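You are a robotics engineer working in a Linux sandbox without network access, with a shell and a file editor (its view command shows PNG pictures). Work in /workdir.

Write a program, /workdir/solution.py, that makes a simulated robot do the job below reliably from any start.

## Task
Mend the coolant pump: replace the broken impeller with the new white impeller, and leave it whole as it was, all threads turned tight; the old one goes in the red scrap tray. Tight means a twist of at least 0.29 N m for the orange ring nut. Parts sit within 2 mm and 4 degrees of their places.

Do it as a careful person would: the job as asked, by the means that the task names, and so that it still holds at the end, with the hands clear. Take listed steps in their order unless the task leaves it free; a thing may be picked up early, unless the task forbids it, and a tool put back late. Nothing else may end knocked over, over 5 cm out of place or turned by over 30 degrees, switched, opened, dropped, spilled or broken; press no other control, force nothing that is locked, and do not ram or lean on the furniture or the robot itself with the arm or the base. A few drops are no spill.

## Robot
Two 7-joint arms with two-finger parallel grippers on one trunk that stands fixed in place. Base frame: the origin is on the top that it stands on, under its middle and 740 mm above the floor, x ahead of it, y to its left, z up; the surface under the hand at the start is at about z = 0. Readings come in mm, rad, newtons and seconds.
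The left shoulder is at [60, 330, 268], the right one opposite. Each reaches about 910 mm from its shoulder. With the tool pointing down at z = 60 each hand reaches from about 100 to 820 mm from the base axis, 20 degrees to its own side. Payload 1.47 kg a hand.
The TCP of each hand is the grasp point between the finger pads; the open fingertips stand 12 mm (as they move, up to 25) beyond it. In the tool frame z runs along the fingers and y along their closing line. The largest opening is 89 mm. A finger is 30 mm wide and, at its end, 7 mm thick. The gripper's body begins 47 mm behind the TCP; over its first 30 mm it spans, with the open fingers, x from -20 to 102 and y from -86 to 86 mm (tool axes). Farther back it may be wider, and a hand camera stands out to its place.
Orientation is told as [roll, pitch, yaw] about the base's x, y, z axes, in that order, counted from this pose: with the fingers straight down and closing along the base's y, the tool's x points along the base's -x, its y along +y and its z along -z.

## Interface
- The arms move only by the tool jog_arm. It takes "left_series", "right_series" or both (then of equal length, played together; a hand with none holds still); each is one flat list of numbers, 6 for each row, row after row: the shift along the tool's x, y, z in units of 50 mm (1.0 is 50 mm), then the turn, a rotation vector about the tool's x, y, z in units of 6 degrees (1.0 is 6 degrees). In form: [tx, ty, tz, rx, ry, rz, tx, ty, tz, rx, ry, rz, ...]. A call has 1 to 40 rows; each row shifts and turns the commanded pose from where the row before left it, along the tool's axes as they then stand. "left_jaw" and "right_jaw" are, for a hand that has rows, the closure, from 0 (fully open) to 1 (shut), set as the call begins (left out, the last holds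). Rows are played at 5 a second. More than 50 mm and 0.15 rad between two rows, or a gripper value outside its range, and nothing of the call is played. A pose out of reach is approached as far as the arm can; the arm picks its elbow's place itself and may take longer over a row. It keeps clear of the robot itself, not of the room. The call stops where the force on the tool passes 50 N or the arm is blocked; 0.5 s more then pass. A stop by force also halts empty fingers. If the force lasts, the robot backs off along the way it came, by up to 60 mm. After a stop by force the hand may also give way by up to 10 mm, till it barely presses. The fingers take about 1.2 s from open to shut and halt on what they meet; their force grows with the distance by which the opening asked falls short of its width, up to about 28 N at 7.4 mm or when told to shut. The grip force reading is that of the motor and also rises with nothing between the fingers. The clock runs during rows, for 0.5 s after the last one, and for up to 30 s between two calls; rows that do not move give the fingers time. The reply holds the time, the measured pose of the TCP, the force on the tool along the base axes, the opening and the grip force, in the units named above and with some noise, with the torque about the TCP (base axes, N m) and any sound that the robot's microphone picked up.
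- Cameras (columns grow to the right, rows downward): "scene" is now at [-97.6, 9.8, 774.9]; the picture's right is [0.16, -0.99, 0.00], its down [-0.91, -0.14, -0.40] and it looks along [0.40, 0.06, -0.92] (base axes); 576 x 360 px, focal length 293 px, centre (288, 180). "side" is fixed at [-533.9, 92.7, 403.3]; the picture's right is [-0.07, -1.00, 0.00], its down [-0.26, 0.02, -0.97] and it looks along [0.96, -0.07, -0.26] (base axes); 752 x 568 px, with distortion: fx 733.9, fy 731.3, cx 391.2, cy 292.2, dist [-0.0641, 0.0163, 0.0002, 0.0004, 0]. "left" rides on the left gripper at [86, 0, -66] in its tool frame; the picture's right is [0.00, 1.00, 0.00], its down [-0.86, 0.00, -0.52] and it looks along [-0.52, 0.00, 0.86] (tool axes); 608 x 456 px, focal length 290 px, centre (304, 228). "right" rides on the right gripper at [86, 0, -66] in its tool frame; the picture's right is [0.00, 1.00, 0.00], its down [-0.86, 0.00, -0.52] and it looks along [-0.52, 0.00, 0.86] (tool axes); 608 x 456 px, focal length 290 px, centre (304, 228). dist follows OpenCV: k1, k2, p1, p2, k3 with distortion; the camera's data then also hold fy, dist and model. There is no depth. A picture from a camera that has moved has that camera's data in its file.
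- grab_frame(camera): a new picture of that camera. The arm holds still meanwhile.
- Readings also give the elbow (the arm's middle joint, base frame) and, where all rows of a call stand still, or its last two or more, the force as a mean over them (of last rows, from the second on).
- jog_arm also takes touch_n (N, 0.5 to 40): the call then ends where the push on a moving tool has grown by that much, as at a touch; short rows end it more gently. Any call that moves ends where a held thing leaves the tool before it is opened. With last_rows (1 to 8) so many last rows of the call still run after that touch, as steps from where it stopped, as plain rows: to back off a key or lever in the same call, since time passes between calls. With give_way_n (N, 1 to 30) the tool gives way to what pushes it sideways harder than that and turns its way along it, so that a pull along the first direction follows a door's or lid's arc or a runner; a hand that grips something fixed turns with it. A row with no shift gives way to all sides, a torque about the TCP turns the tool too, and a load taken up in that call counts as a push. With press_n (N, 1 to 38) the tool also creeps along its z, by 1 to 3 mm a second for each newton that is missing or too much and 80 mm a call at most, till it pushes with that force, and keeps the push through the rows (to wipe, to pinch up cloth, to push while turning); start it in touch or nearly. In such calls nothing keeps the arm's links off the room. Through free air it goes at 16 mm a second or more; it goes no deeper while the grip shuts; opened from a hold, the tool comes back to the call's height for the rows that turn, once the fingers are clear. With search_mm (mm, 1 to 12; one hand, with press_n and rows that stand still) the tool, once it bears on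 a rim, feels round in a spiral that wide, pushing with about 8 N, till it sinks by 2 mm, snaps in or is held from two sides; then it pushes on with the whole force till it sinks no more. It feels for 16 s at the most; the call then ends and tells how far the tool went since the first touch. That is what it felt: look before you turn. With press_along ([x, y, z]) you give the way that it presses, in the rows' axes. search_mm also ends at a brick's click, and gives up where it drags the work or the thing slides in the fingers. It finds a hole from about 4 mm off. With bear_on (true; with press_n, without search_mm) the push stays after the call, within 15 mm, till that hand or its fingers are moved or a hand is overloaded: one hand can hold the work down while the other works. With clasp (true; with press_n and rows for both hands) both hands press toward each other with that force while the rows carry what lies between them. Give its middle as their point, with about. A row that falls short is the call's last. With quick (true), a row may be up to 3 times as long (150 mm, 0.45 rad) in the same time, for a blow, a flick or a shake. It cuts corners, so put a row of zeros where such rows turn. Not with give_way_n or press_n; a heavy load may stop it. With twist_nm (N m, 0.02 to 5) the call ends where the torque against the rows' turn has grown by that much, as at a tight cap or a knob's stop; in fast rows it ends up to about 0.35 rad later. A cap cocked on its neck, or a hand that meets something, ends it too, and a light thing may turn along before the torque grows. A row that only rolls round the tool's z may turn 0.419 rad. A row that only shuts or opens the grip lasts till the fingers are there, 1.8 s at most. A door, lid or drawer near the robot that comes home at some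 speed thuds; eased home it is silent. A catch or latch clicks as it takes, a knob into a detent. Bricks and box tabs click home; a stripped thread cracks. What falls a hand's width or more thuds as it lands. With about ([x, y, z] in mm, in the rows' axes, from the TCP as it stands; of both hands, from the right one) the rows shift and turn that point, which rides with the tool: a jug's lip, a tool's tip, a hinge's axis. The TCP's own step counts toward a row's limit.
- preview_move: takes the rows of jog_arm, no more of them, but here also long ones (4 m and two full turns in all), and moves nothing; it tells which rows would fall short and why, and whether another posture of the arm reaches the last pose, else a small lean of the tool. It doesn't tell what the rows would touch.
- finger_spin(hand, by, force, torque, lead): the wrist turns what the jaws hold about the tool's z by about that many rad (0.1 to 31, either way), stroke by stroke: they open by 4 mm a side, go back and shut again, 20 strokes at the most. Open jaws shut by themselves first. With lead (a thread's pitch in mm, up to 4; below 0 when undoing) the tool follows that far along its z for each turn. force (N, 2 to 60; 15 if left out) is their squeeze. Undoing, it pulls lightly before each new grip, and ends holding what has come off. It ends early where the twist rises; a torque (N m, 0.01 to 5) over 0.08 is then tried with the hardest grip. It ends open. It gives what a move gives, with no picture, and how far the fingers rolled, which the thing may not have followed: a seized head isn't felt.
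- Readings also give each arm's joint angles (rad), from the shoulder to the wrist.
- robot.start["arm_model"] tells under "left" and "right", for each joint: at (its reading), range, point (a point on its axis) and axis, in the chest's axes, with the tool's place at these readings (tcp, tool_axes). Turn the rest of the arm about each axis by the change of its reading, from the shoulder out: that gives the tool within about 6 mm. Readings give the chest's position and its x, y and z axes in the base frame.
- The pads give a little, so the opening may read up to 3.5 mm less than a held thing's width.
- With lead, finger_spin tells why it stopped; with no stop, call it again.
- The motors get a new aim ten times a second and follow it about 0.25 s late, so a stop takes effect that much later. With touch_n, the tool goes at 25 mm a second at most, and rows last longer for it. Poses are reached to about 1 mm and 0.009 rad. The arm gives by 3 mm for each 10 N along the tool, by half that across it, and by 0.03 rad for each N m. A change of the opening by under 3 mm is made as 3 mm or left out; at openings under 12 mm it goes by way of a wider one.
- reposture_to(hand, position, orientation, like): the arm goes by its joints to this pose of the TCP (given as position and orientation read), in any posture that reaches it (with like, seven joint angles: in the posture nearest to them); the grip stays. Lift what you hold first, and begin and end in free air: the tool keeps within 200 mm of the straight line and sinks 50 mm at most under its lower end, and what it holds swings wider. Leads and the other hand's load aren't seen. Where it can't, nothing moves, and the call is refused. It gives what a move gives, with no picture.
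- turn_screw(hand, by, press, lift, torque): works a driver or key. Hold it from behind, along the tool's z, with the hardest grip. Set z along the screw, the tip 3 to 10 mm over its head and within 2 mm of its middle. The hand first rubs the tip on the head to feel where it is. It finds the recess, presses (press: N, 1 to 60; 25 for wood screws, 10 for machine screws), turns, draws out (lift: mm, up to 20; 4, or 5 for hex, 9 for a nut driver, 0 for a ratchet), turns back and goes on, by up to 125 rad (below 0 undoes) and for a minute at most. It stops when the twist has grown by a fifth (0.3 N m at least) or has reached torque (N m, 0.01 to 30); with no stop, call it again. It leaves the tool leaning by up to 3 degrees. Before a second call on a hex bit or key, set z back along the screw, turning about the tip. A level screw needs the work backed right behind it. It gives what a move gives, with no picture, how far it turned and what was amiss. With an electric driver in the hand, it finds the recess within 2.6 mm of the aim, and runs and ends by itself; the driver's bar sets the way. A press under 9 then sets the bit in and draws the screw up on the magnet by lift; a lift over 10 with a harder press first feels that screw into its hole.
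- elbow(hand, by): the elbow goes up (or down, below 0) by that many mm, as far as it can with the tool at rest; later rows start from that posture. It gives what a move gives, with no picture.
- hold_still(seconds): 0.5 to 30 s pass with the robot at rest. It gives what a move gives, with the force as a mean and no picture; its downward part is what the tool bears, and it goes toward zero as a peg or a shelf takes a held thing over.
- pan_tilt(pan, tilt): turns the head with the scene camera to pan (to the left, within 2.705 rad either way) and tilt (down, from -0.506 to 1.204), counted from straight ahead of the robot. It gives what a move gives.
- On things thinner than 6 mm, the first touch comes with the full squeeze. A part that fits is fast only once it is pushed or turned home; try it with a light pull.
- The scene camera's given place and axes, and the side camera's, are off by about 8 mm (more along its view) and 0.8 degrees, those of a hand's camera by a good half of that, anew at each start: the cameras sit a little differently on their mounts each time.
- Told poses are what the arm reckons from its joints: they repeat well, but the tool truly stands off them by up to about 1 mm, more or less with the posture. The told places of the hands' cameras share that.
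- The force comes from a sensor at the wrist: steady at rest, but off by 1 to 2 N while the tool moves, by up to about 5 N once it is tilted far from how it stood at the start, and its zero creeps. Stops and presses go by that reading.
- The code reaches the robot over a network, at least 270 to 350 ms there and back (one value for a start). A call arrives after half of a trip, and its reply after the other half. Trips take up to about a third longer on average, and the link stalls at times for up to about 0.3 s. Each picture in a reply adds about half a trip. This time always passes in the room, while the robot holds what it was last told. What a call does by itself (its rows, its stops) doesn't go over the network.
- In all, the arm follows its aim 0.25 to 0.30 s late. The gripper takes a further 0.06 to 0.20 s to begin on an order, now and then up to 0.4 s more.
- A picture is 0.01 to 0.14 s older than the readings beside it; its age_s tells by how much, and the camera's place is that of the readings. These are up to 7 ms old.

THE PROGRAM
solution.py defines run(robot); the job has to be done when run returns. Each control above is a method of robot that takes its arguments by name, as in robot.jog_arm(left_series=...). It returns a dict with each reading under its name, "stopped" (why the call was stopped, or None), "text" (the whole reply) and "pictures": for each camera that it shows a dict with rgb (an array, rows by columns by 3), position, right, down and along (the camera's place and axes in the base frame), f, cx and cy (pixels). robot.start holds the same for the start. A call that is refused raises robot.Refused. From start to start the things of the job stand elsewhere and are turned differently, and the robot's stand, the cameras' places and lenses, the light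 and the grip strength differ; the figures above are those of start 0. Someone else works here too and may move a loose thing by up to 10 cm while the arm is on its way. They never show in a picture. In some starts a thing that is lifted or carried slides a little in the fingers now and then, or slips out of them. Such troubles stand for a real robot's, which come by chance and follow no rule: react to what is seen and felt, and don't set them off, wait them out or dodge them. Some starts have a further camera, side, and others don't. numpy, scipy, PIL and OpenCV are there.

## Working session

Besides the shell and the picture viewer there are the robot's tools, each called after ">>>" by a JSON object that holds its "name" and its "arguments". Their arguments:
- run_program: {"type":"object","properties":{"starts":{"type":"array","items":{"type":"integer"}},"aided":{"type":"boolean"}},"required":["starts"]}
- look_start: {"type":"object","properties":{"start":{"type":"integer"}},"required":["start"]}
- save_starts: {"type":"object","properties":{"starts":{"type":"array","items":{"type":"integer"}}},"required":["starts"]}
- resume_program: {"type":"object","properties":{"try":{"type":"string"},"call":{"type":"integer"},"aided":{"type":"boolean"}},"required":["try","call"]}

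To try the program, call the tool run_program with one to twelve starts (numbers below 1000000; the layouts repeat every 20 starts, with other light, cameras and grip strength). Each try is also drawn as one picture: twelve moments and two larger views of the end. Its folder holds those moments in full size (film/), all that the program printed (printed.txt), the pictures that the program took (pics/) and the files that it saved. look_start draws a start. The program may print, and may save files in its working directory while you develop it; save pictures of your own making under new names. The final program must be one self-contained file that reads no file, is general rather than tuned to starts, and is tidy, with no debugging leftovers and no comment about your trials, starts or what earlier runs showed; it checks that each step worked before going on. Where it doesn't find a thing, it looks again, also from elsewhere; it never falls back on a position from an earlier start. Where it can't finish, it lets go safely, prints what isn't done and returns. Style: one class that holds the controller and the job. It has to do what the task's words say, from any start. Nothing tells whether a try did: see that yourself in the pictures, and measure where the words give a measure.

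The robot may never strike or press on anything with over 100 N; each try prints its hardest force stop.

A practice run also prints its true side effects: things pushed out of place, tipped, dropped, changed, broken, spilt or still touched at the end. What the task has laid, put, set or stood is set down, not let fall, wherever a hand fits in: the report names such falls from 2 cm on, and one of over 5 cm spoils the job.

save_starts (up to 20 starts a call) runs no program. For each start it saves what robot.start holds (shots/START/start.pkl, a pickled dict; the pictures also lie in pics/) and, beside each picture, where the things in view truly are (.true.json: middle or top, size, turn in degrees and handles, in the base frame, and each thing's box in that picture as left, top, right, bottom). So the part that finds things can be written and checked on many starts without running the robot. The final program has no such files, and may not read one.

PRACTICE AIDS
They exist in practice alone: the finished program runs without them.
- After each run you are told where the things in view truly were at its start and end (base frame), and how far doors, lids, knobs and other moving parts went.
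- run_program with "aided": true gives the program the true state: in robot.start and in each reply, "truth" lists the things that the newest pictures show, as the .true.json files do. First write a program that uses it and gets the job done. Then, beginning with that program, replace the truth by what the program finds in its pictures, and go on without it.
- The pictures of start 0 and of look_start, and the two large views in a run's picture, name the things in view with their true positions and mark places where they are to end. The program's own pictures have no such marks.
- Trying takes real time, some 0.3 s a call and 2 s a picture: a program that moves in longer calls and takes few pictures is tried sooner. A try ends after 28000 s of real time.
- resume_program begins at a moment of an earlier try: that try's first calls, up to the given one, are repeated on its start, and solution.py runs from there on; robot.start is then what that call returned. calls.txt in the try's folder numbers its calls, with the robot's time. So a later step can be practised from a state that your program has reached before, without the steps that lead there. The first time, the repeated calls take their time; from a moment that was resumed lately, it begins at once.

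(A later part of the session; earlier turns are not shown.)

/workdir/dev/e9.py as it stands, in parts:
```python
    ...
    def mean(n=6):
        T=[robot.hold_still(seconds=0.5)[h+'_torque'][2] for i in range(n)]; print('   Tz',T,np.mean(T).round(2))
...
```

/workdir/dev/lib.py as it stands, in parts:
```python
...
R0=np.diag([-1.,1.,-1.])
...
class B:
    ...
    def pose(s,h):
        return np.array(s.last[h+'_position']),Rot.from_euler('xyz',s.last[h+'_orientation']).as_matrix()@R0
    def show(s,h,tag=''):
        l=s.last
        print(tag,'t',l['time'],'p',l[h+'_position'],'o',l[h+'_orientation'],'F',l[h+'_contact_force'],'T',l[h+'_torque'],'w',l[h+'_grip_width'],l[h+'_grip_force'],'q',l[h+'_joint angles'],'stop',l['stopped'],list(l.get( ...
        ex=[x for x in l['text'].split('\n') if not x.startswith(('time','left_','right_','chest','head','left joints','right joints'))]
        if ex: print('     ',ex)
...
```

View /tmp/b.png

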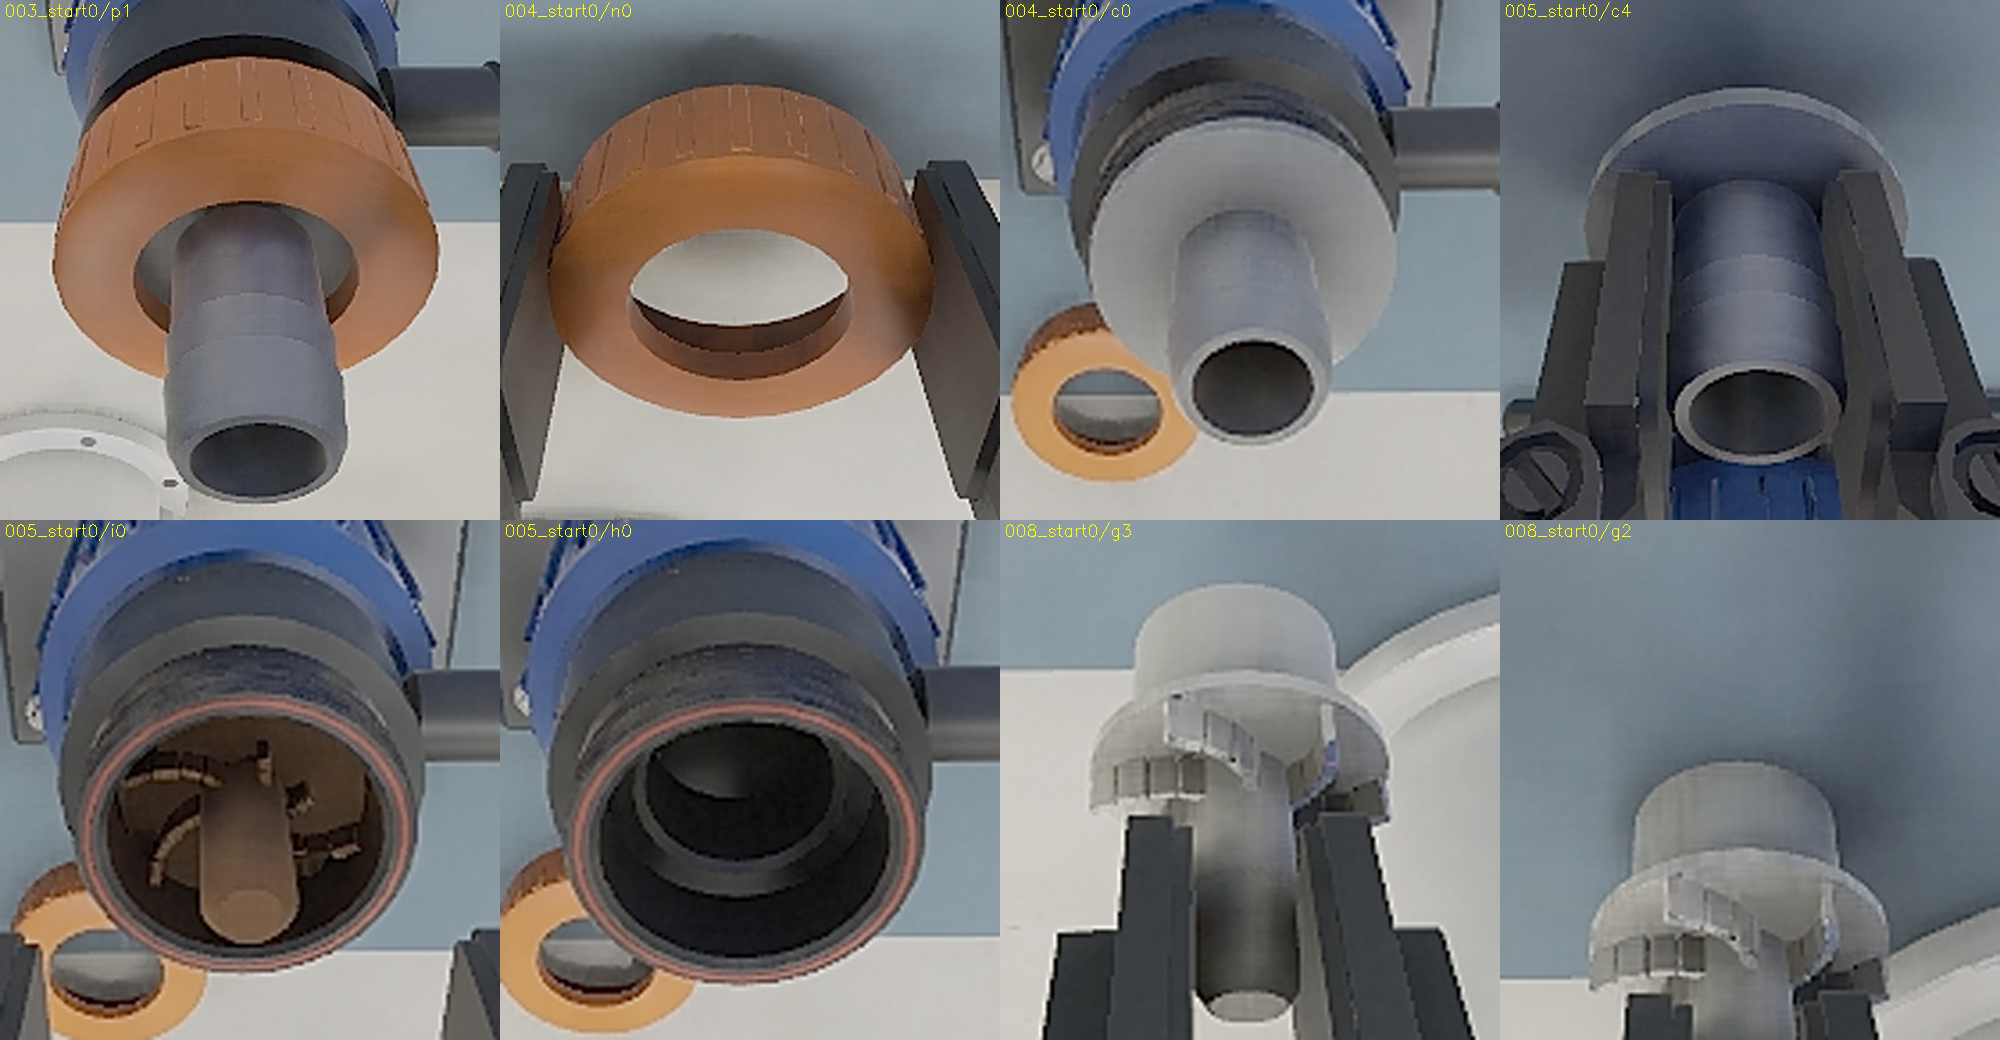

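```bash
cd /workdir; cat > dev/fit0.py <<'E'
import sys; sys.path.insert(0,'/workdir/dev')
from lib import *
from scipy.ndimage import map_coordinates
def load(f,h='left'):
    r=pickle.load(open(f'/workdir/runs/{f[:3]}_start0/{f[4:]}.pkl','rb'))
    h=list(r['pictures'])[0]; p=r['pictures'][h]
    im=cv2.GaussianBlur(np.sqrt(p['rgb'].astype(np.float32)/255),(0,0),0.8)
    return dict(name=f,rgb=p['rgb'],pos=p['position'],R=np.c_[p['right'],p['down'],p['along']],f=p['f'],c=np.array([p['cx'],p['cy']])-0.5,
      gx=cv2.Sobel(im,-1,1,0)/8,gy=cv2.Sobel(im,-1,0,1)/8,tcp=np.array(r[h+'_position']),T=Rot.from_euler('xyz',r[h+'_orientation']).as_matrix()@R0,w=r[h+'_grip_width'],truth={o['name']:o for o in r['truth'] if 'centre' in o})
def cam(v,off): return v['pos']+v['R']@off[:3], v['R']@Rot.from_rotvec(off[3:6]).as_matrix()
def proj(v,off,P):
    e,R=cam(v,off); q=(P-e)@R; return v['c']+v['f']*q[...,:2]/q[...,2:]
def raster(polys):
    m=np.zeros((800,240),np.uint8)
    for p in polys: cv2.fillPoly(m,[np.round(np.array(p)*4+[0,100]).astype(np.int32)],1)
    return cv2.erode(m,np.ones((3,3),np.uint8))
def outline(shape,foot,axis,eye,n=60):
    d=eye-foot; b1=d-axis*(d@axis); dist=np.linalg.norm(b1); b1/=dist; b2=np.cross(axis,b1)
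    P=[];T=[]
    a=np.linspace(0,2*np.pi,n,endpoint=False)
    for r,z in shape['rims']:
        P.append(np.c_[r*np.cos(a),r*np.sin(a),np.full(n,z)]);T.append(np.c_[-np.sin(a),np.cos(a),0*a])
    for r,z0,z1 in shape['sides']:
        ph=np.arccos(min(1,r/dist)); z=np.linspace(z0,z1,10)
        for s in(-1,1):
            P.append(np.c_[0*z+r*np.cos(ph),0*z+s*r*np.sin(ph),z]);T.append(np.c_[0*z,0*z,0*z+1])
    P=np.vstack(P);T=np.vstack(T);B=np.array([b1,b2,axis])
    return foot+P@B,T@B,P,B@d
def seen(shape,L,eye):
    d=eye-L; d/=np.linalg.norm(d,axis=1)[:,None]
    S=L[:,None]+d[:,None]*np.arange(1,70,1.)[None,:,None]
    r=np.clip(np.hypot(S[...,0],S[...,1])*4+.5,0,239).astype(int); z=np.clip(S[...,2]*4+100.5,0,799).astype(int)
    return ~shape['mask'][z,r].any(1)
def fingers(v,off):
    m=np.zeros(v['rgb'].shape[:2],np.uint8); w=v['w']/2; tip=np.interp(v['w'],[0,30,58,89],[25,24.5,21,13])
    for s in(-1,1):
        for boxes in ([(16,w,w+8,tip,tip-20),(16,w,w+13,tip-20,tip-45)],[(18,w+3,w+26,tip-38,tip-55),(20,w+6,w+45,tip-70,tip-80)]):
            C=np.array([[x,s*y,z] for hx,y0,y1,z0,z1 in boxes for x in(-hx,hx) for y in(y0,y1) for z in(z0,z1)])
            cv2.fillConvexPoly(m,cv2.convexHull(proj(v,off,v['tcp']+C@v['T'].T).astype(np.int32)),1)
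    return cv2.dilate(m,np.ones((5,5),np.uint8))
def match(v,u,nrm,k):
    s=np.arange(-k,k+.01,.5); S=(u[:,None]+nrm[:,None]*s[None,:,None]).astype(np.float32)
    gx=cv2.remap(v['gx'],S[...,0],S[...,1],cv2.INTER_LINEAR);gy=cv2.remap(v['gy'],S[...,0],S[...,1],cv2.INTER_LINEAR)
    gn=((gx*nrm[:,None,:1]+gy*nrm[:,None,1:])**2).sum(2); g2=(gx**2+gy**2).sum(2)
    g=np.sqrt(gn); agree=gn/(g2+1e-9)
    pk=(g[:,1:-1]>=g[:,:-2])&(g[:,1:-1]>g[:,2:])&(agree[:,1:-1]>.8)
    sc=pk*np.sqrt(g[:,1:-1])*np.exp(-.5*(s[1:-1]/k*1.5)**2); j=sc.argmax(1)+1; i=np.arange(len(u))
    a,b,c=g[i,j-1],g[i,j],g[i,j+1]
    return s[j]+.25*(a-c)/np.minimum(a-2*b+c,-1e-9)*(sc.max(1)>0), (sc.max(1)>0)*np.minimum(1,b/.02)
def solve(x,sig,scene,ks=(12,8,6,4,3,2.5,2,2)):
    x0=x.copy()
    for k in ks:
        obs=[]
        for v,off,shape,foot,axis in scene(x):
            P,T,L,e=outline(shape,foot,axis,cam(v,off)[0]); u=proj(v,off,P); t=proj(v,off,P+T*.2)-u; t/=np.linalg.norm(t,axis=1)[:,None]; n=t[:,::-1]*[1,-1]
            ok=seen(shape,L,e)&(u>4).all(1)&(u<[603,451]).all(1); ui=np.clip(u.astype(int),0,[607,455]); ok&=fingers(v,off)[ui[:,1],ui[:,0]]==0
            d,w=match(v,u,n,k); obs.append((u+n*d[:,None],n,w*ok,ok,u))
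        def res(x): return np.concatenate([((proj(v,off,outline(sh,f,a,cam(v,off)[0])[0])-o[0])*o[1]).sum(1) for (v,off,sh,f,a),o in zip(scene(x),obs)])
        r=res(x); J=np.array([(res(x+np.eye(len(x))[i]*sig[i]*1e-3)-r)*1e3 for i in range(len(x))]).T; w0=np.concatenate([o[2] for o in obs]); dx=np.zeros(len(x))
        for it in range(6):
            w=w0/(1+((r+J@dx)/(k/4))**2)
            H=J.T@(J*w[:,None])+np.eye(len(x)); dx=-np.linalg.solve(H,J.T@(w*r)+(x-x0)/sig)
        x=x+dx*sig
    print('rms',np.sqrt((w*(r+J@dx)**2).sum()/w.sum()))
    return x,np.sqrt(np.diag(np.linalg.inv(H)))*sig,obs
def draw(items,obs,cols=4,Z=480):
    L=[]
    for (v,*_),(m,n,w,ok,u) in zip(items,obs):
        c=u.mean(0); r=np.abs(u-c).max()+14; s=Z/2/r
        im=cv2.warpAffine((255*(v['rgb'][:,:,::-1]/255.)**.7).astype(np.uint8),np.array([[s,0,Z/2-s*c[0]],[0,s,Z/2-s*c[1]]]),(Z,Z),flags=cv2.INTER_CUBIC)
        for a,b,ww in zip(u[ok],m[ok],w[ok]):
            cv2.circle(im,tuple(np.round((a-c)*s+Z/2).astype(int).tolist()),1,(0,255,0) if ww>0.3 and np.linalg.norm(a-b)<.8 else (0,0,255),-1)
        L.append(cv2.putText(im,v['name'],(4,16),0,.55,(0,255,255),1))
    while len(L)%cols: L.append(np.zeros_like(L[0]))
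    cv2.imwrite('/tmp/b.png',np.vstack([np.hstack(L[i:i+cols]) for i in range(0,len(L),cols)]))
Z=np.array([0,0,1.])
E
cat > /tmp/g1.py <<'E'
import sys; sys.path.insert(0,'/workdir/dev')
from fit0 import *
V=[load('003/'+f) for f in ('p0','p1','p2','p3')]; C=[load(f) for f in('004/c0','004/c1','008/c3')]; H=[load(f) for f in ('005/h0','005/i0')]
for v in V+C+H: print(v['name'],v['tcp'],v['w'],[(k[:6],o['centre'],o['yaw']) for k,o in v['truth'].items() if k[0] in 'og'])
nut=[(26,0),(28.5,0),(28.5,18),(16.5,18),(16.5,13),(26,13)]
cov=[(0,3),(24.5,3),(24.5,10),(10.5,10),(10.5,33),(11.4,36),(10,44),(0,44)]
mk=raster([nut,cov]); mc=raster([cov])
def scene(x):
    g=x[9:]
    sh=dict(mask=mk,rims=[(g[0],g[1]),(g[2],18),(g[3],18),(g[4],44)],sides=[])
    sc=dict(mask=mc,rims=[(g[5],g[6]),(g[4],44)],sides=[])
    so=dict(mask=mc*0,rims=[(g[7],g[8]),(g[9],g[8])],sides=[])
    return [(v,x[:6],sh,x[6:9],Z) for v in V[:4]]+[(v,x[:6],sc,x[6:9],Z) for v in C[:1]]+[(v,x[:6],so,x[6:9],Z) for v in H]
x=np.r_[-5.5,0,0,0,0,0,226,57,111, 28,0,28.5,16.5,8,24.5,10,22,7,23.5]
sig=np.r_[4,4,4,.008,.008,.008,2,2,.3,[.01]*10]
x,s,obs=solve(x,sig,scene,(16,12,8,6,4))
sig[9:]=1
x,s,obs=solve(x,sig,scene,(4,3,2.5,2,2)); np.set_printoptions(precision=3,suppress=True,linewidth=200); print(x);print(s); draw(scene(x),obs)
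E
python3 /tmp/g1.py
```

```text
Traceback (most recent call last):
  File "/tmp/g1.py", line 3, in <module>
    V=[load('003/'+f) for f in ('p0','p1','p2','p3')]; C=[load(f) for f in('004/c0','004/c1','008/c3')]; H=[load(f) for f in ('005/h0','005/i0')]
       ~~~~^^^^^^^^^^
  File "/workdir/dev/fit0.py", line 9, in load
    gx=cv2.Sobel(im,-1,1,0)/8,gy=cv2.Sobel(im,-1,0,1)/8,tcp=np.array(r[h+'_position']),T=Rot.from_euler('xyz',r[h+'_orientation']).as_matrix()@R0,w=r[h+'_grip_width'],truth={o['name']:o for o in r['truth'] if 'centre' in o})
                                                                     ~^^^^^^^^^^^^^^^
KeyError: 'left_position'
```

View /tmp/b.png

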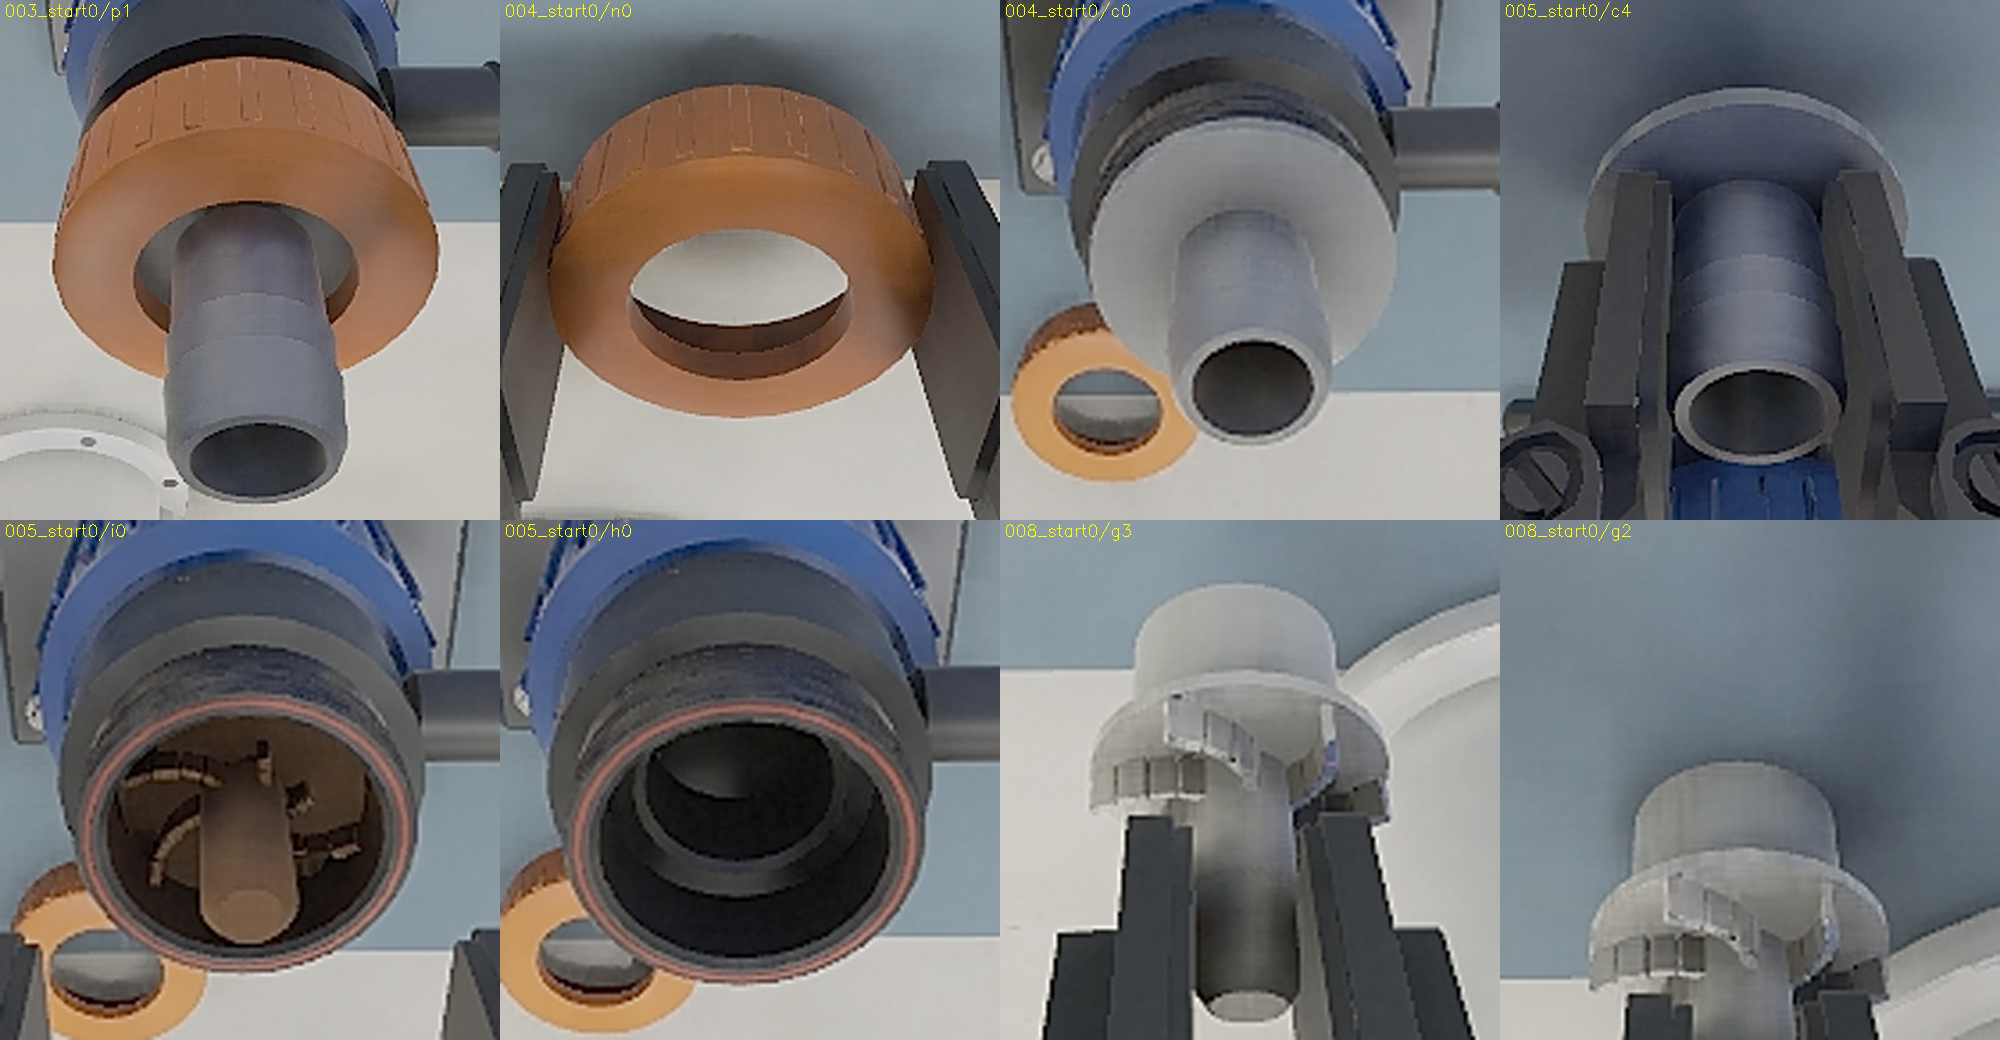

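```bash
cd /workdir; python3 - <<'E'
import pickle,numpy as np
r=pickle.load(open('runs/003_start0/p1.pkl','rb'))
print(r.keys()); print(r['text']); print({k:v for k,v in r['pictures']['left'].items() if k!='rgb'})
import sys; sys.path.insert(0,'dev')
from lib import *
for i in (0,1,2,3):
  s=pickle.load(open(f'shots/{i}/start.pkl','rb'))
  for h in('left','right'):
    p=s['pictures'][h]; T=Rot.from_euler('xyz',s[h+'_orientation']).as_matrix()@R0
    print(i,h,np.round(T.T@(p['position']-s[h+'_position']),1),np.round(T.T@p['right'],3),np.round(T.T@p['along'],3),p['f'],p['cx'],p['cy'],p['rgb'].shape,list(p))
E
```

```text
dict_keys(['stopped', 'text', 'taken', 'truth', 'pictures'])
taken
{'position': array([287.6,  -3.8, 199.9]), 'right': array([-7.022e-01, -7.120e-01, -5.000e-04]), 'down': array([-0.61  ,  0.6011,  0.5163]), 'along': array([-0.3673,  0.3628, -0.8565]), 'f': 290.3, 'cx': 304.0, 'cy': 228.0, 'age_s': 0.092}
0 left [ 86.7   0.1 -66.3] [ 0.     1.    -0.001] [-0.516  0.     0.857] 290.3 304.0 228.0 (456, 608, 3) ['position', 'right', 'down', 'along', 'f', 'cx', 'cy', 'age_s', 'rgb']
0 right [ 86.    0.3 -66.1] [ 0.  1. -0.] [-0.517  0.     0.856] 290.3 304.0 228.0 (456, 608, 3) ['position', 'right', 'down', 'along', 'f', 'cx', 'cy', 'age_s', 'rgb']
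1 left [ 85.9   0.3 -66.3] [-0.002  1.    -0.   ] [-0.517 -0.001  0.856] 290.3 304.0 228.0 (456, 608, 3) ['position', 'right', 'down', 'along', 'f', 'cx', 'cy', 'age_s', 'rgb']
1 right [ 86.7  -0.6 -66.7] [-0.002  1.     0.001] [-0.517 -0.002  0.856] 290.3 304.0 228.0 (456, 608, 3) ['position', 'right', 'down', 'along', 'f', 'cx', 'cy', 'age_s', 'rgb']
2 left [ 86.6  -0.1 -66.3] [-0.001  1.    -0.001] [-0.516  0.     0.857] 290.3 304.0 228.0 (456, 608, 3) ['position', 'right', 'down', 'along', 'f', 'cx', 'cy', 'age_s', 'rgb']
2 right [ 85.7  -0.3 -66.2] [-0.001  1.     0.   ] [-0.516 -0.001  0.856] 290.3 304.0 228.0 (456, 608, 3) ['position', 'right', 'down', 'along', 'f', 'cx', 'cy', 'age_s', 'rgb']
3 left [ 86.1   0.3 -66.4] [0.002 1.    0.   ] [-0.516  0.001  0.856] 290.3 304.0 228.0 (456, 608, 3) ['position', 'right', 'down', 'along', 'f', 'cx', 'cy', 'age_s', 'rgb']
3 right [ 86.6  -0.8 -66. ] [0.001 1.    0.   ] [-0.516  0.     0.856] 290.3 304.0 228.0 (456, 608, 3) ['position', 'right', 'down', 'along', 'f', 'cx', 'cy', 'age_s', 'rgb']
```

```bash
cd /workdir; python3 - <<'E'
import pickle,numpy as np
import sys; sys.path.insert(0,'dev')
from lib import *
A=[]
for i in range(20):
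  s=pickle.load(open(f'shots/{i}/start.pkl','rb'))
  for h in('left','right'):
    p=s['pictures'][h]; T=Rot.from_euler('xyz',s[h+'_orientation']).as_matrix()@R0
    A.append(np.r_[T.T@(p['position']-s[h+'_position']),T.T@p['along'],p['f']])
  print(i,s['pictures']['scene']['f'],s['pictures']['scene']['rgb'].shape,s['head pan, tilt'],'dist' in s['pictures']['scene'],s['chest position'])
np.set_printoptions(precision=4,suppress=True);print(np.mean(A,0),np.std(A,0))
E
python3 - <<'E'
s=open('/workdir/dev/fit0.py').read()
s=s.replace("tcp=np.array(r[h+'_position']),T=Rot.from_euler('xyz',r[h+'_orientation']).as_matrix()@R0,w=r[h+'_grip_width'],","tcp=p['position']-T@[86.3,0,-66.3],T=T,w=w,")
s=s.replace("def load(f,h='left'):","MOUNT=np.array([[0,1,0],[-.8564,0,-.5163],[-.5163,0,.8564]]).T\ndef load(f,w=89):")
s=s.replace("    im=cv2.GaussianBlur","    T=np.c_[p['right'],p['down'],p['along']]@MOUNT.T\n    im=cv2.GaussianBlur")
open('/workdir/dev/fit0.py','w').write(s)
s=open('/tmp/g1.py').read()
s=s.replace("V=[load('003/'+f) for f in ('p0','p1','p2','p3')]; C=[load(f) for f in('004/c0','004/c1','008/c3')]; H=[load(f) for f in ('005/h0','005/i0')]","V=[load('003/'+f,w) for f,w in (('p0',89),('p1',89),('p2',57),('p3',71))]; C=[load(f,75) for f in('004/c0','004/c1','008/c3')]; H=[load(f,45) for f in ('005/h0','005/i0')]")
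open('/tmp/g1.py','w').write(s)
E
python3 /tmp/g1.py
```

```text
0 293.4 (360, 576, 3) [0.155, 1.159] False [0.0, 0.1, 267.9]
1 271.8 (360, 576, 3) [0.068, 1.15] False [-0.1, 0.1, 268.0]
2 220.6 (360, 576, 3) [0.855, 1.122] False [0.2, -0.1, 268.2]
3 273.9 (360, 576, 3) [0.33, 1.197] False [-0.1, -0.1, 268.1]
4 261.8 (360, 576, 3) [0.333, 1.098] False [-0.0, -0.1, 267.8]
5 281.1 (360, 576, 3) [-0.269, 1.068] False [-0.1, -0.1, 268.0]
6 253.6 (360, 576, 3) [-0.098, 1.154] False [-0.0, -0.0, 267.8]
7 231.1 (360, 576, 3) [-0.002, 1.161] False [-0.0, 0.0, 267.9]
8 289.7 (360, 576, 3) [-0.016, 1.171] False [-0.0, 0.1, 267.8]
9 267.3 (360, 576, 3) [0.312, 1.084] False [-0.1, -0.0, 267.9]
10 259.9 (360, 576, 3) [0.187, 1.049] False [0.0, -0.1, 268.0]
11 216.7 (360, 576, 3) [0.093, 1.185] False [0.0, -0.2, 268.1]
12 256.4 (360, 576, 3) [0.332, 1.155] False [-0.0, -0.0, 267.7]
13 279.2 (360, 576, 3) [0.185, 1.047] False [0.1, 0.2, 268.1]
14 216.3 (360, 576, 3) [0.511, 1.145] False [-0.1, 0.0, 267.9]
15 279.5 (360, 576, 3) [0.073, 1.203] False [0.0, 0.0, 267.9]
16 275.5 (360, 576, 3) [0.274, 1.093] False [0.0, -0.0, 268.0]
17 272.4 (360, 576, 3) [0.227, 1.155] False [0.1, -0.1, 268.1]
18 218.0 (360, 576, 3) [-0.068, 1.176] False [-0.0, 0.1, 268.1]
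19 247.7 (360, 576, 3) [-0.105, 1.25] False [0.1, -0.1, 267.9]
[ 86.3909   0.0574 -66.2358  -0.5171  -0.0003   0.8559 290.3   ] [0.4592 0.5128 0.1918 0.0009 0.0011 0.0005 0.    ]
003/p0 [225.84017886  56.6841323  200.30088511] 89 [('grey i', [226.0, 57.0, 135.0], -135.0), ('orange', [226.0, 57.0, 120.0], -135.0)]
003/p1 [226.17653923  56.81432672 133.5907515 ] 89 [('grey i', [226.0, 57.0, 135.0], -135.0), ('orange', [226.0, 57.0, 120.0], -135.0)]
003/p2 [225.68978272  56.2293396  133.68281618] 57 [('grey i', [226.0, 57.0, 135.0], -135.0), ('orange', [226.0, 57.0, 120.0], -135.0)]
003/p3 [225.00215239  54.5672188  136.7008851 ] 71 [('grey i', [226.0, 57.0, 135.0], -135.0), ('orange', [226.0, 57.0, 125.0], 8.0)]
004/c0 [226.4181288   56.68851537 199.9330553 ] 75 [('grey i', [226.0, 56.0, 135.0], -135.0), ('orange', [171.0, 160.0, 9.0], 46.0)]
004/c1 [226.05116126  56.77661238 150.26919315] 75 [('grey i', [226.0, 56.0, 135.0], -135.0), ('orange', [171.0, 160.0, 9.0], 46.0)]
008/c3 [225.84762248  57.09553459 200.48774031] 75 [('grey i', [227.0, 56.0, 135.0], -136.0), ('orange', [171.0, 160.0, 9.0], 46.0)]
005/h0 [226.70528281  56.7368864  170.55255893] 45 [('grey i', [311.0, -20.0, 21.0], -141.0), ('orange', [171.0, 160.0, 9.0], 46.0)]
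005/i0 [225.71945583  57.56737243 179.80136334] 45 [('grey i', [311.0, -20.0, 21.0], -141.0), ('orange', [171.0, 160.0, 9.0], 46.0)]
rms 0.7885393679135828
rms 0.43604864715921865
[ -5.692   0.783   1.646   0.004  -0.002  -0.003 226.382  55.148 110.964  28.906   0.712  28.78   16.662   7.961  25.195   9.956  22.794   7.286  22.856]
[0.666 0.317 0.318 0.002 0.004 0.007 0.055 0.053 0.299 0.114 0.257 0.102 0.064 0.045 0.131 0.393 0.089 0.147 0.091]
```

View /tmp/b.png

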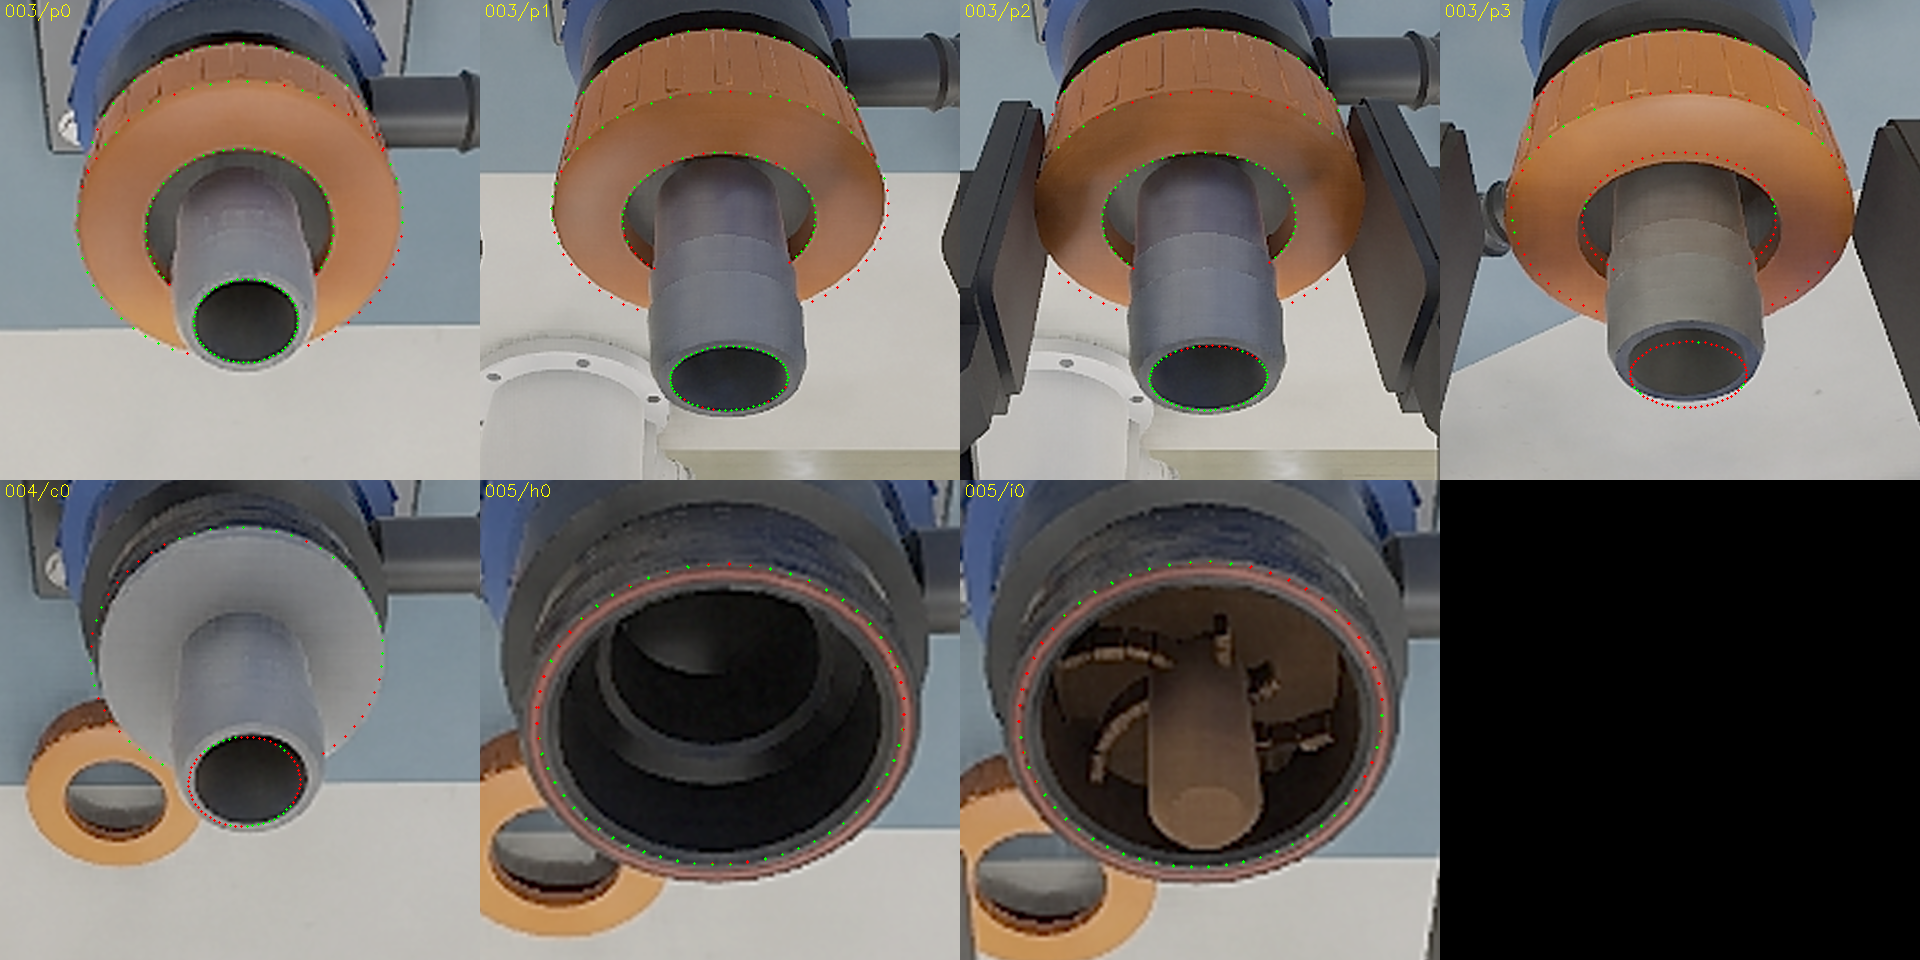

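```bash
cd /workdir; cut -c1-110 runs/008_start0/calls.txt | sed -n '95,185p'; cat dev/e7.py | head -50
```

```text
95 241.2 s jog_arm
96 243.1 s jog_arm
97 243.4 s grab_frame
98 243.8 s grab_frame
99 244.3 s grab_frame
100 246.3 s jog_arm
101 248.6 s jog_arm
102 248.8 s grab_frame
103 252.0 s jog_arm
104 252.3 s grab_frame
105 256.1 s jog_arm
106 258.4 s jog_arm
107 258.7 s grab_frame
108 262.5 s jog_arm
109 262.8 s grab_frame
110 264.8 s jog_arm
111 265.1 s grab_frame
112 265.5 s grab_frame
113 267.6 s jog_arm
114 267.8 s grab_frame
115 270.1 s jog_arm
116 274.1 s jog_arm
117 274.4 s grab_frame
118 274.9 s grab_frame
119 279.9 s jog_arm
120 280.2 s grab_frame
121 281.8 s jog_arm
122 282.1 s grab_frame
123 283.5 s jog_arm
124 285.4 s jog_arm
125 285.7 s grab_frame
126 287.5 s jog_arm
127 289.8 s jog_arm
128 290.1 s grab_frame
129 292.5 s jog_arm
130 294.3 s jog_arm
131 296.4 s jog_arm
132 298.4 s jog_arm
133 298.7 s grab_frame
134 303.5 s jog_arm
135 303.8 s grab_frame
136 305.6 s jog_arm
137 307.3 s jog_arm
138 307.6 s grab_frame
139 311.4 s jog_arm
140 313.6 s jog_arm
141 313.9 s grab_frame
142 317.1 s jog_arm
143 318.8 s jog_arm
144 319.1 s grab_frame
145 321.3 s jog_arm
146 324.9 s jog_arm
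147 328.9 s jog_arm
148 329.2 s grab_frame
149 333.9 s jog_arm
150 334.2 s grab_frame
151 334.6 s grab_frame
def run(robot):
    b=B(robot); h='left'; Y=rot(135)
    b.go(h,[110,-120,210],tilt(225,-20),jaw=0.6)
    R1=tilt(225,-20); g=np.array([56,-225,41.])-R1[:,2]*24; a=g-R1[:,2]*60
    b.go(h,a,R1,hold=2); b.T('g0',h)
    b.go(h,g,R1,hold=2,step=10,touch_n=5); b.T('g1',h)
    b.jaw(h,1); b.T('g2',h); b.T('g2s')
    b.go(h,g+[20,30,60],R1,hold=2); b.T('g3',h)
    off=R1.T@(np.array([56,-225,0.])-g)
    R2=tilt(135,-20); t=np.array([226,57,0.])-R2@off
    b.go(h,[150,-80,220],R1)
    b.go(h,t+[0,0,140],R2,hold=2); b.T('g4',h); b.T('g4s')
    b.go(h,t+[0,0,78],R2,step=3,touch_n=3); b.T('g5',h)
    b.jaw(h,0.7); b.T('g6',h)
    b.go(h,[226,57,200],R2); b.go(h,[226,57,180],Y,hold=2); b.T('g7',h)
    b.go(h,[311,-20,200],Y,jaw=0.45)
    b.go(h,[311,-20,80],Y,hold=2); b.T('c0',h)
    b.go(h,[311,-20,36],Y,hold=2,step=10)
    b.jaw(h,1)
    b.go(h,[311,-20,200],Y)
    b.go(h,[226,57,200],Y,hold=2); b.T('c1',h)
    b.go(h,[226,57,145],Y,step=3,touch_n=3); b.T('c2',h)
    b.jaw(h,0.5)
    b.go(h,[226,57,200],Y,hold=2,jaw=0.1); b.T('c3',h)
    N=rot(45)
    b.go(h,[171,160,200],N)
    b.go(h,[171,160,70],N,hold=2); b.T('n0',h)
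    b.go(h,[171,160,23],N,hold=2,step=10,touch_n=5)
    b.jaw(h,0.6); b.T('n1',h)
    b.go(h,[171,160,200],N)
    b.go(h,[226,57,200],rot(135)); b.go(h,[226,57,190],rot(225),hold=2); b.T('n2',h)
    b.go(h,[226,57,130],rot(225),step=3,touch_n=3); b.T('n3',h); b.T('n3s')
```

```bash
cd /workdir; cat > /tmp/s1.py <<'E'
import json,glob,pickle,numpy as np,cv2
np.set_printoptions(precision=2,suppress=True,linewidth=200)
def truth(i):
    T={}
    for f in glob.glob(f'/workdir/shots/{i}/pics/*.true.json'):
        for t in json.load(open(f))['things']:
            if 'centre' in t: T[t['name']]=t
    return T
def proj(p,P):
    q=(P-p['position'])@np.c_[p['right'],p['down'],p['along']]; return np.array([p['cx'],p['cy']])-.5+p['f']*q[...,:2]/q[...,2:]
if __name__=='__main__':
  L=[]
  for i in range(20):
    T=truth(i); s=pickle.load(open(f'shots/{i}/start.pkl','rb')); p=s['pictures']['scene']; rgb=p['rgb']
    Lf=T['leaflet']; a=np.radians(Lf['yaw']); u=np.array([np.cos(a),np.sin(a),0]); v=np.array([-u[1],u[0],0]); c=np.r_[Lf['centre'][:2],0]
    S,H=np.meshgrid(np.arange(-230,230.),np.arange(1.1,-.1,-1/300))
    P=c+S[...,None]*u+v*(-96.5+H[...,None]*193)+H[...,None]*np.array([0,0,265.])
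    U=proj(p,P).astype(np.float32); L.append(cv2.remap(rgb,U[...,0],U[...,1],cv2.INTER_LINEAR)[:,:,::-1])
    pump=np.array(T['orange ring nut']['centre']); a=np.radians(T['orange ring nut']['yaw']); u=-np.array([np.cos(a),np.sin(a),0]); v=np.array([u[1],-u[0],0]); p0=pump*[1,1,0]
    col=lambda P:cv2.blur(rgb,(2,2))[tuple(np.clip(np.round(proj(p,P)).astype(int)[::-1],0,[359,575]))].astype(float)
    tab=col(p0+v*220-u*80); hsv=lambda c:np.round(cv2.cvtColor(np.float32(c/tab*.8).reshape(1,1,3),cv2.COLOR_RGB2HSV)[0,0],2)
    print(i,tab,'mat',hsv(col(p0+v*110+u*60)),'tray',hsv(col(p0+u*200)),'panel',hsv(col(p0+v*520-u*30)),'nut',hsv(col(pump+[0,0,9]+u*22)),'imp',hsv(col(np.array(T['white impeller']['centre']))))
  cv2.imwrite('/tmp/b.png',np.vstack([np.hstack(L[i:i+5]) for i in range(0,20,5)]))
E
python3 /tmp/s1.py
```

```text
0 [178. 180. 179.] mat [207.54   0.23   0.68] tray [8.26 0.64 0.79] panel [220.34   0.71   0.63] nut [33.92  0.04  0.61] imp [65.14  0.01  0.73]
1 [213. 216. 212.] mat [207.92   0.22   0.66] tray [7.31 0.62 0.77] panel [220.1    0.71   0.65] nut [22.45  0.45  0.83] imp [209.91   0.12   0.6 ]
2 [189. 188. 189.] mat [205.74   0.19   0.73] tray [8.77 0.58 0.82] panel [220.14   0.72   0.63] nut [28.26  0.46  0.85] imp [74.94  0.02  0.8 ]
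3 [189. 192. 191.] mat [213.56   0.24   0.7 ] tray [5.8  0.58 0.79] panel [221.11   0.69   0.71] nut [28.51  0.55  0.88] imp [293.5    0.02   0.68]
4 [187. 188. 183.] mat [212.65   0.21   0.71] tray [8.13 0.58 0.8 ] panel [219.38   0.71   0.66] nut [17.51  0.19  0.67] imp [243.8    0.01   0.88]
5 [179. 183. 182.] mat [207.56   0.24   0.63] tray [6.91 0.56 0.78] panel [220.19   0.7    0.72] nut [20.84  0.34  0.51] imp [85.9   0.02  0.74]
6 [186. 180. 179.] mat [207.56   0.24   0.63] tray [7.23 0.63 0.74] panel [221.44   0.71   0.62] nut [26.4   0.6   0.82] imp [209.77   0.01   0.81]
7 [120. 121. 120.] mat [210.72   0.22   0.7 ] tray [7.44 0.65 0.87] panel [221.04   0.74   0.75] nut [207.88   0.25   0.62] imp [208.22   0.14   0.55]
8 [177. 174. 168.] mat [207.74   0.2    0.65] tray [7.9  0.62 0.73] panel [221.06   0.72   0.69] nut [24.67  0.33  0.52] imp [194.8    0.01   0.74]
9 [177. 176. 177.] mat [203.3    0.2    0.64] tray [7.8  0.57 0.76] panel [220.1    0.69   0.72] nut [22.01  0.32  0.71] imp [95.21  0.03  0.67]
10 [188. 190. 189.] mat [208.39   0.23   0.66] tray [9.   0.64 0.78] panel [219.78   0.71   0.66] nut [23.1   0.41  0.74] imp [78.86  0.02  0.83]
11 [163. 168. 165.] mat [209.6    0.24   0.65] tray [5.84 0.6  0.8 ] panel [220.9    0.74   0.59] nut [206.84   0.26   0.64] imp [30.54  0.01  0.8 ]
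12 [158. 163. 166.] mat [207.72   0.25   0.63] tray [5.91 0.65 0.77] panel [221.08   0.73   0.6 ] nut [23.78  0.61  0.86] imp [44.89  0.03  0.66]
13 [182. 181. 195.] mat [208.15   0.23   0.65] tray [6.73 0.63 0.75] panel [221.55   0.71   0.65] nut [348.22   0.08   0.55] imp [132.13   0.01   0.79]
14 [161. 171. 168.] mat [209.06   0.25   0.68] tray [7.29 0.62 0.8 ] panel [220.67   0.75   0.62] nut [21.85  0.38  0.81] imp [239.15   0.03   0.65]
15 [173. 175. 173.] mat [204.54   0.2    0.63] tray [7.27 0.61 0.76] panel [219.98   0.7    0.73] nut [25.74  0.58  0.83] imp [45.8   0.05  0.67]
16 [194. 189. 190.] mat [208.2    0.22   0.69] tray [7.24 0.62 0.82] panel [220.33   0.72   0.67] nut [24.32  0.41  0.75] imp [87.27  0.01  0.79]
17 [168. 163. 158.] mat [205.6    0.22   0.64] tray [5.6  0.55 0.76] panel [220.82   0.73   0.61] nut [16.    0.18  0.6 ] imp [61.42  0.02  0.65]
18 [177. 174. 169.] mat [207.99   0.22   0.61] tray [6.28 0.59 0.75] panel [221.9    0.71   0.66] nut [24.49  0.56  0.86] imp [52.11  0.02  0.69]
19 [168. 169. 168.] mat [206.7    0.25   0.62] tray [6.83 0.62 0.72] panel [220.98   0.72   0.72] nut [23.34  0.49  0.75] imp [120.     0.01   0.95]
```

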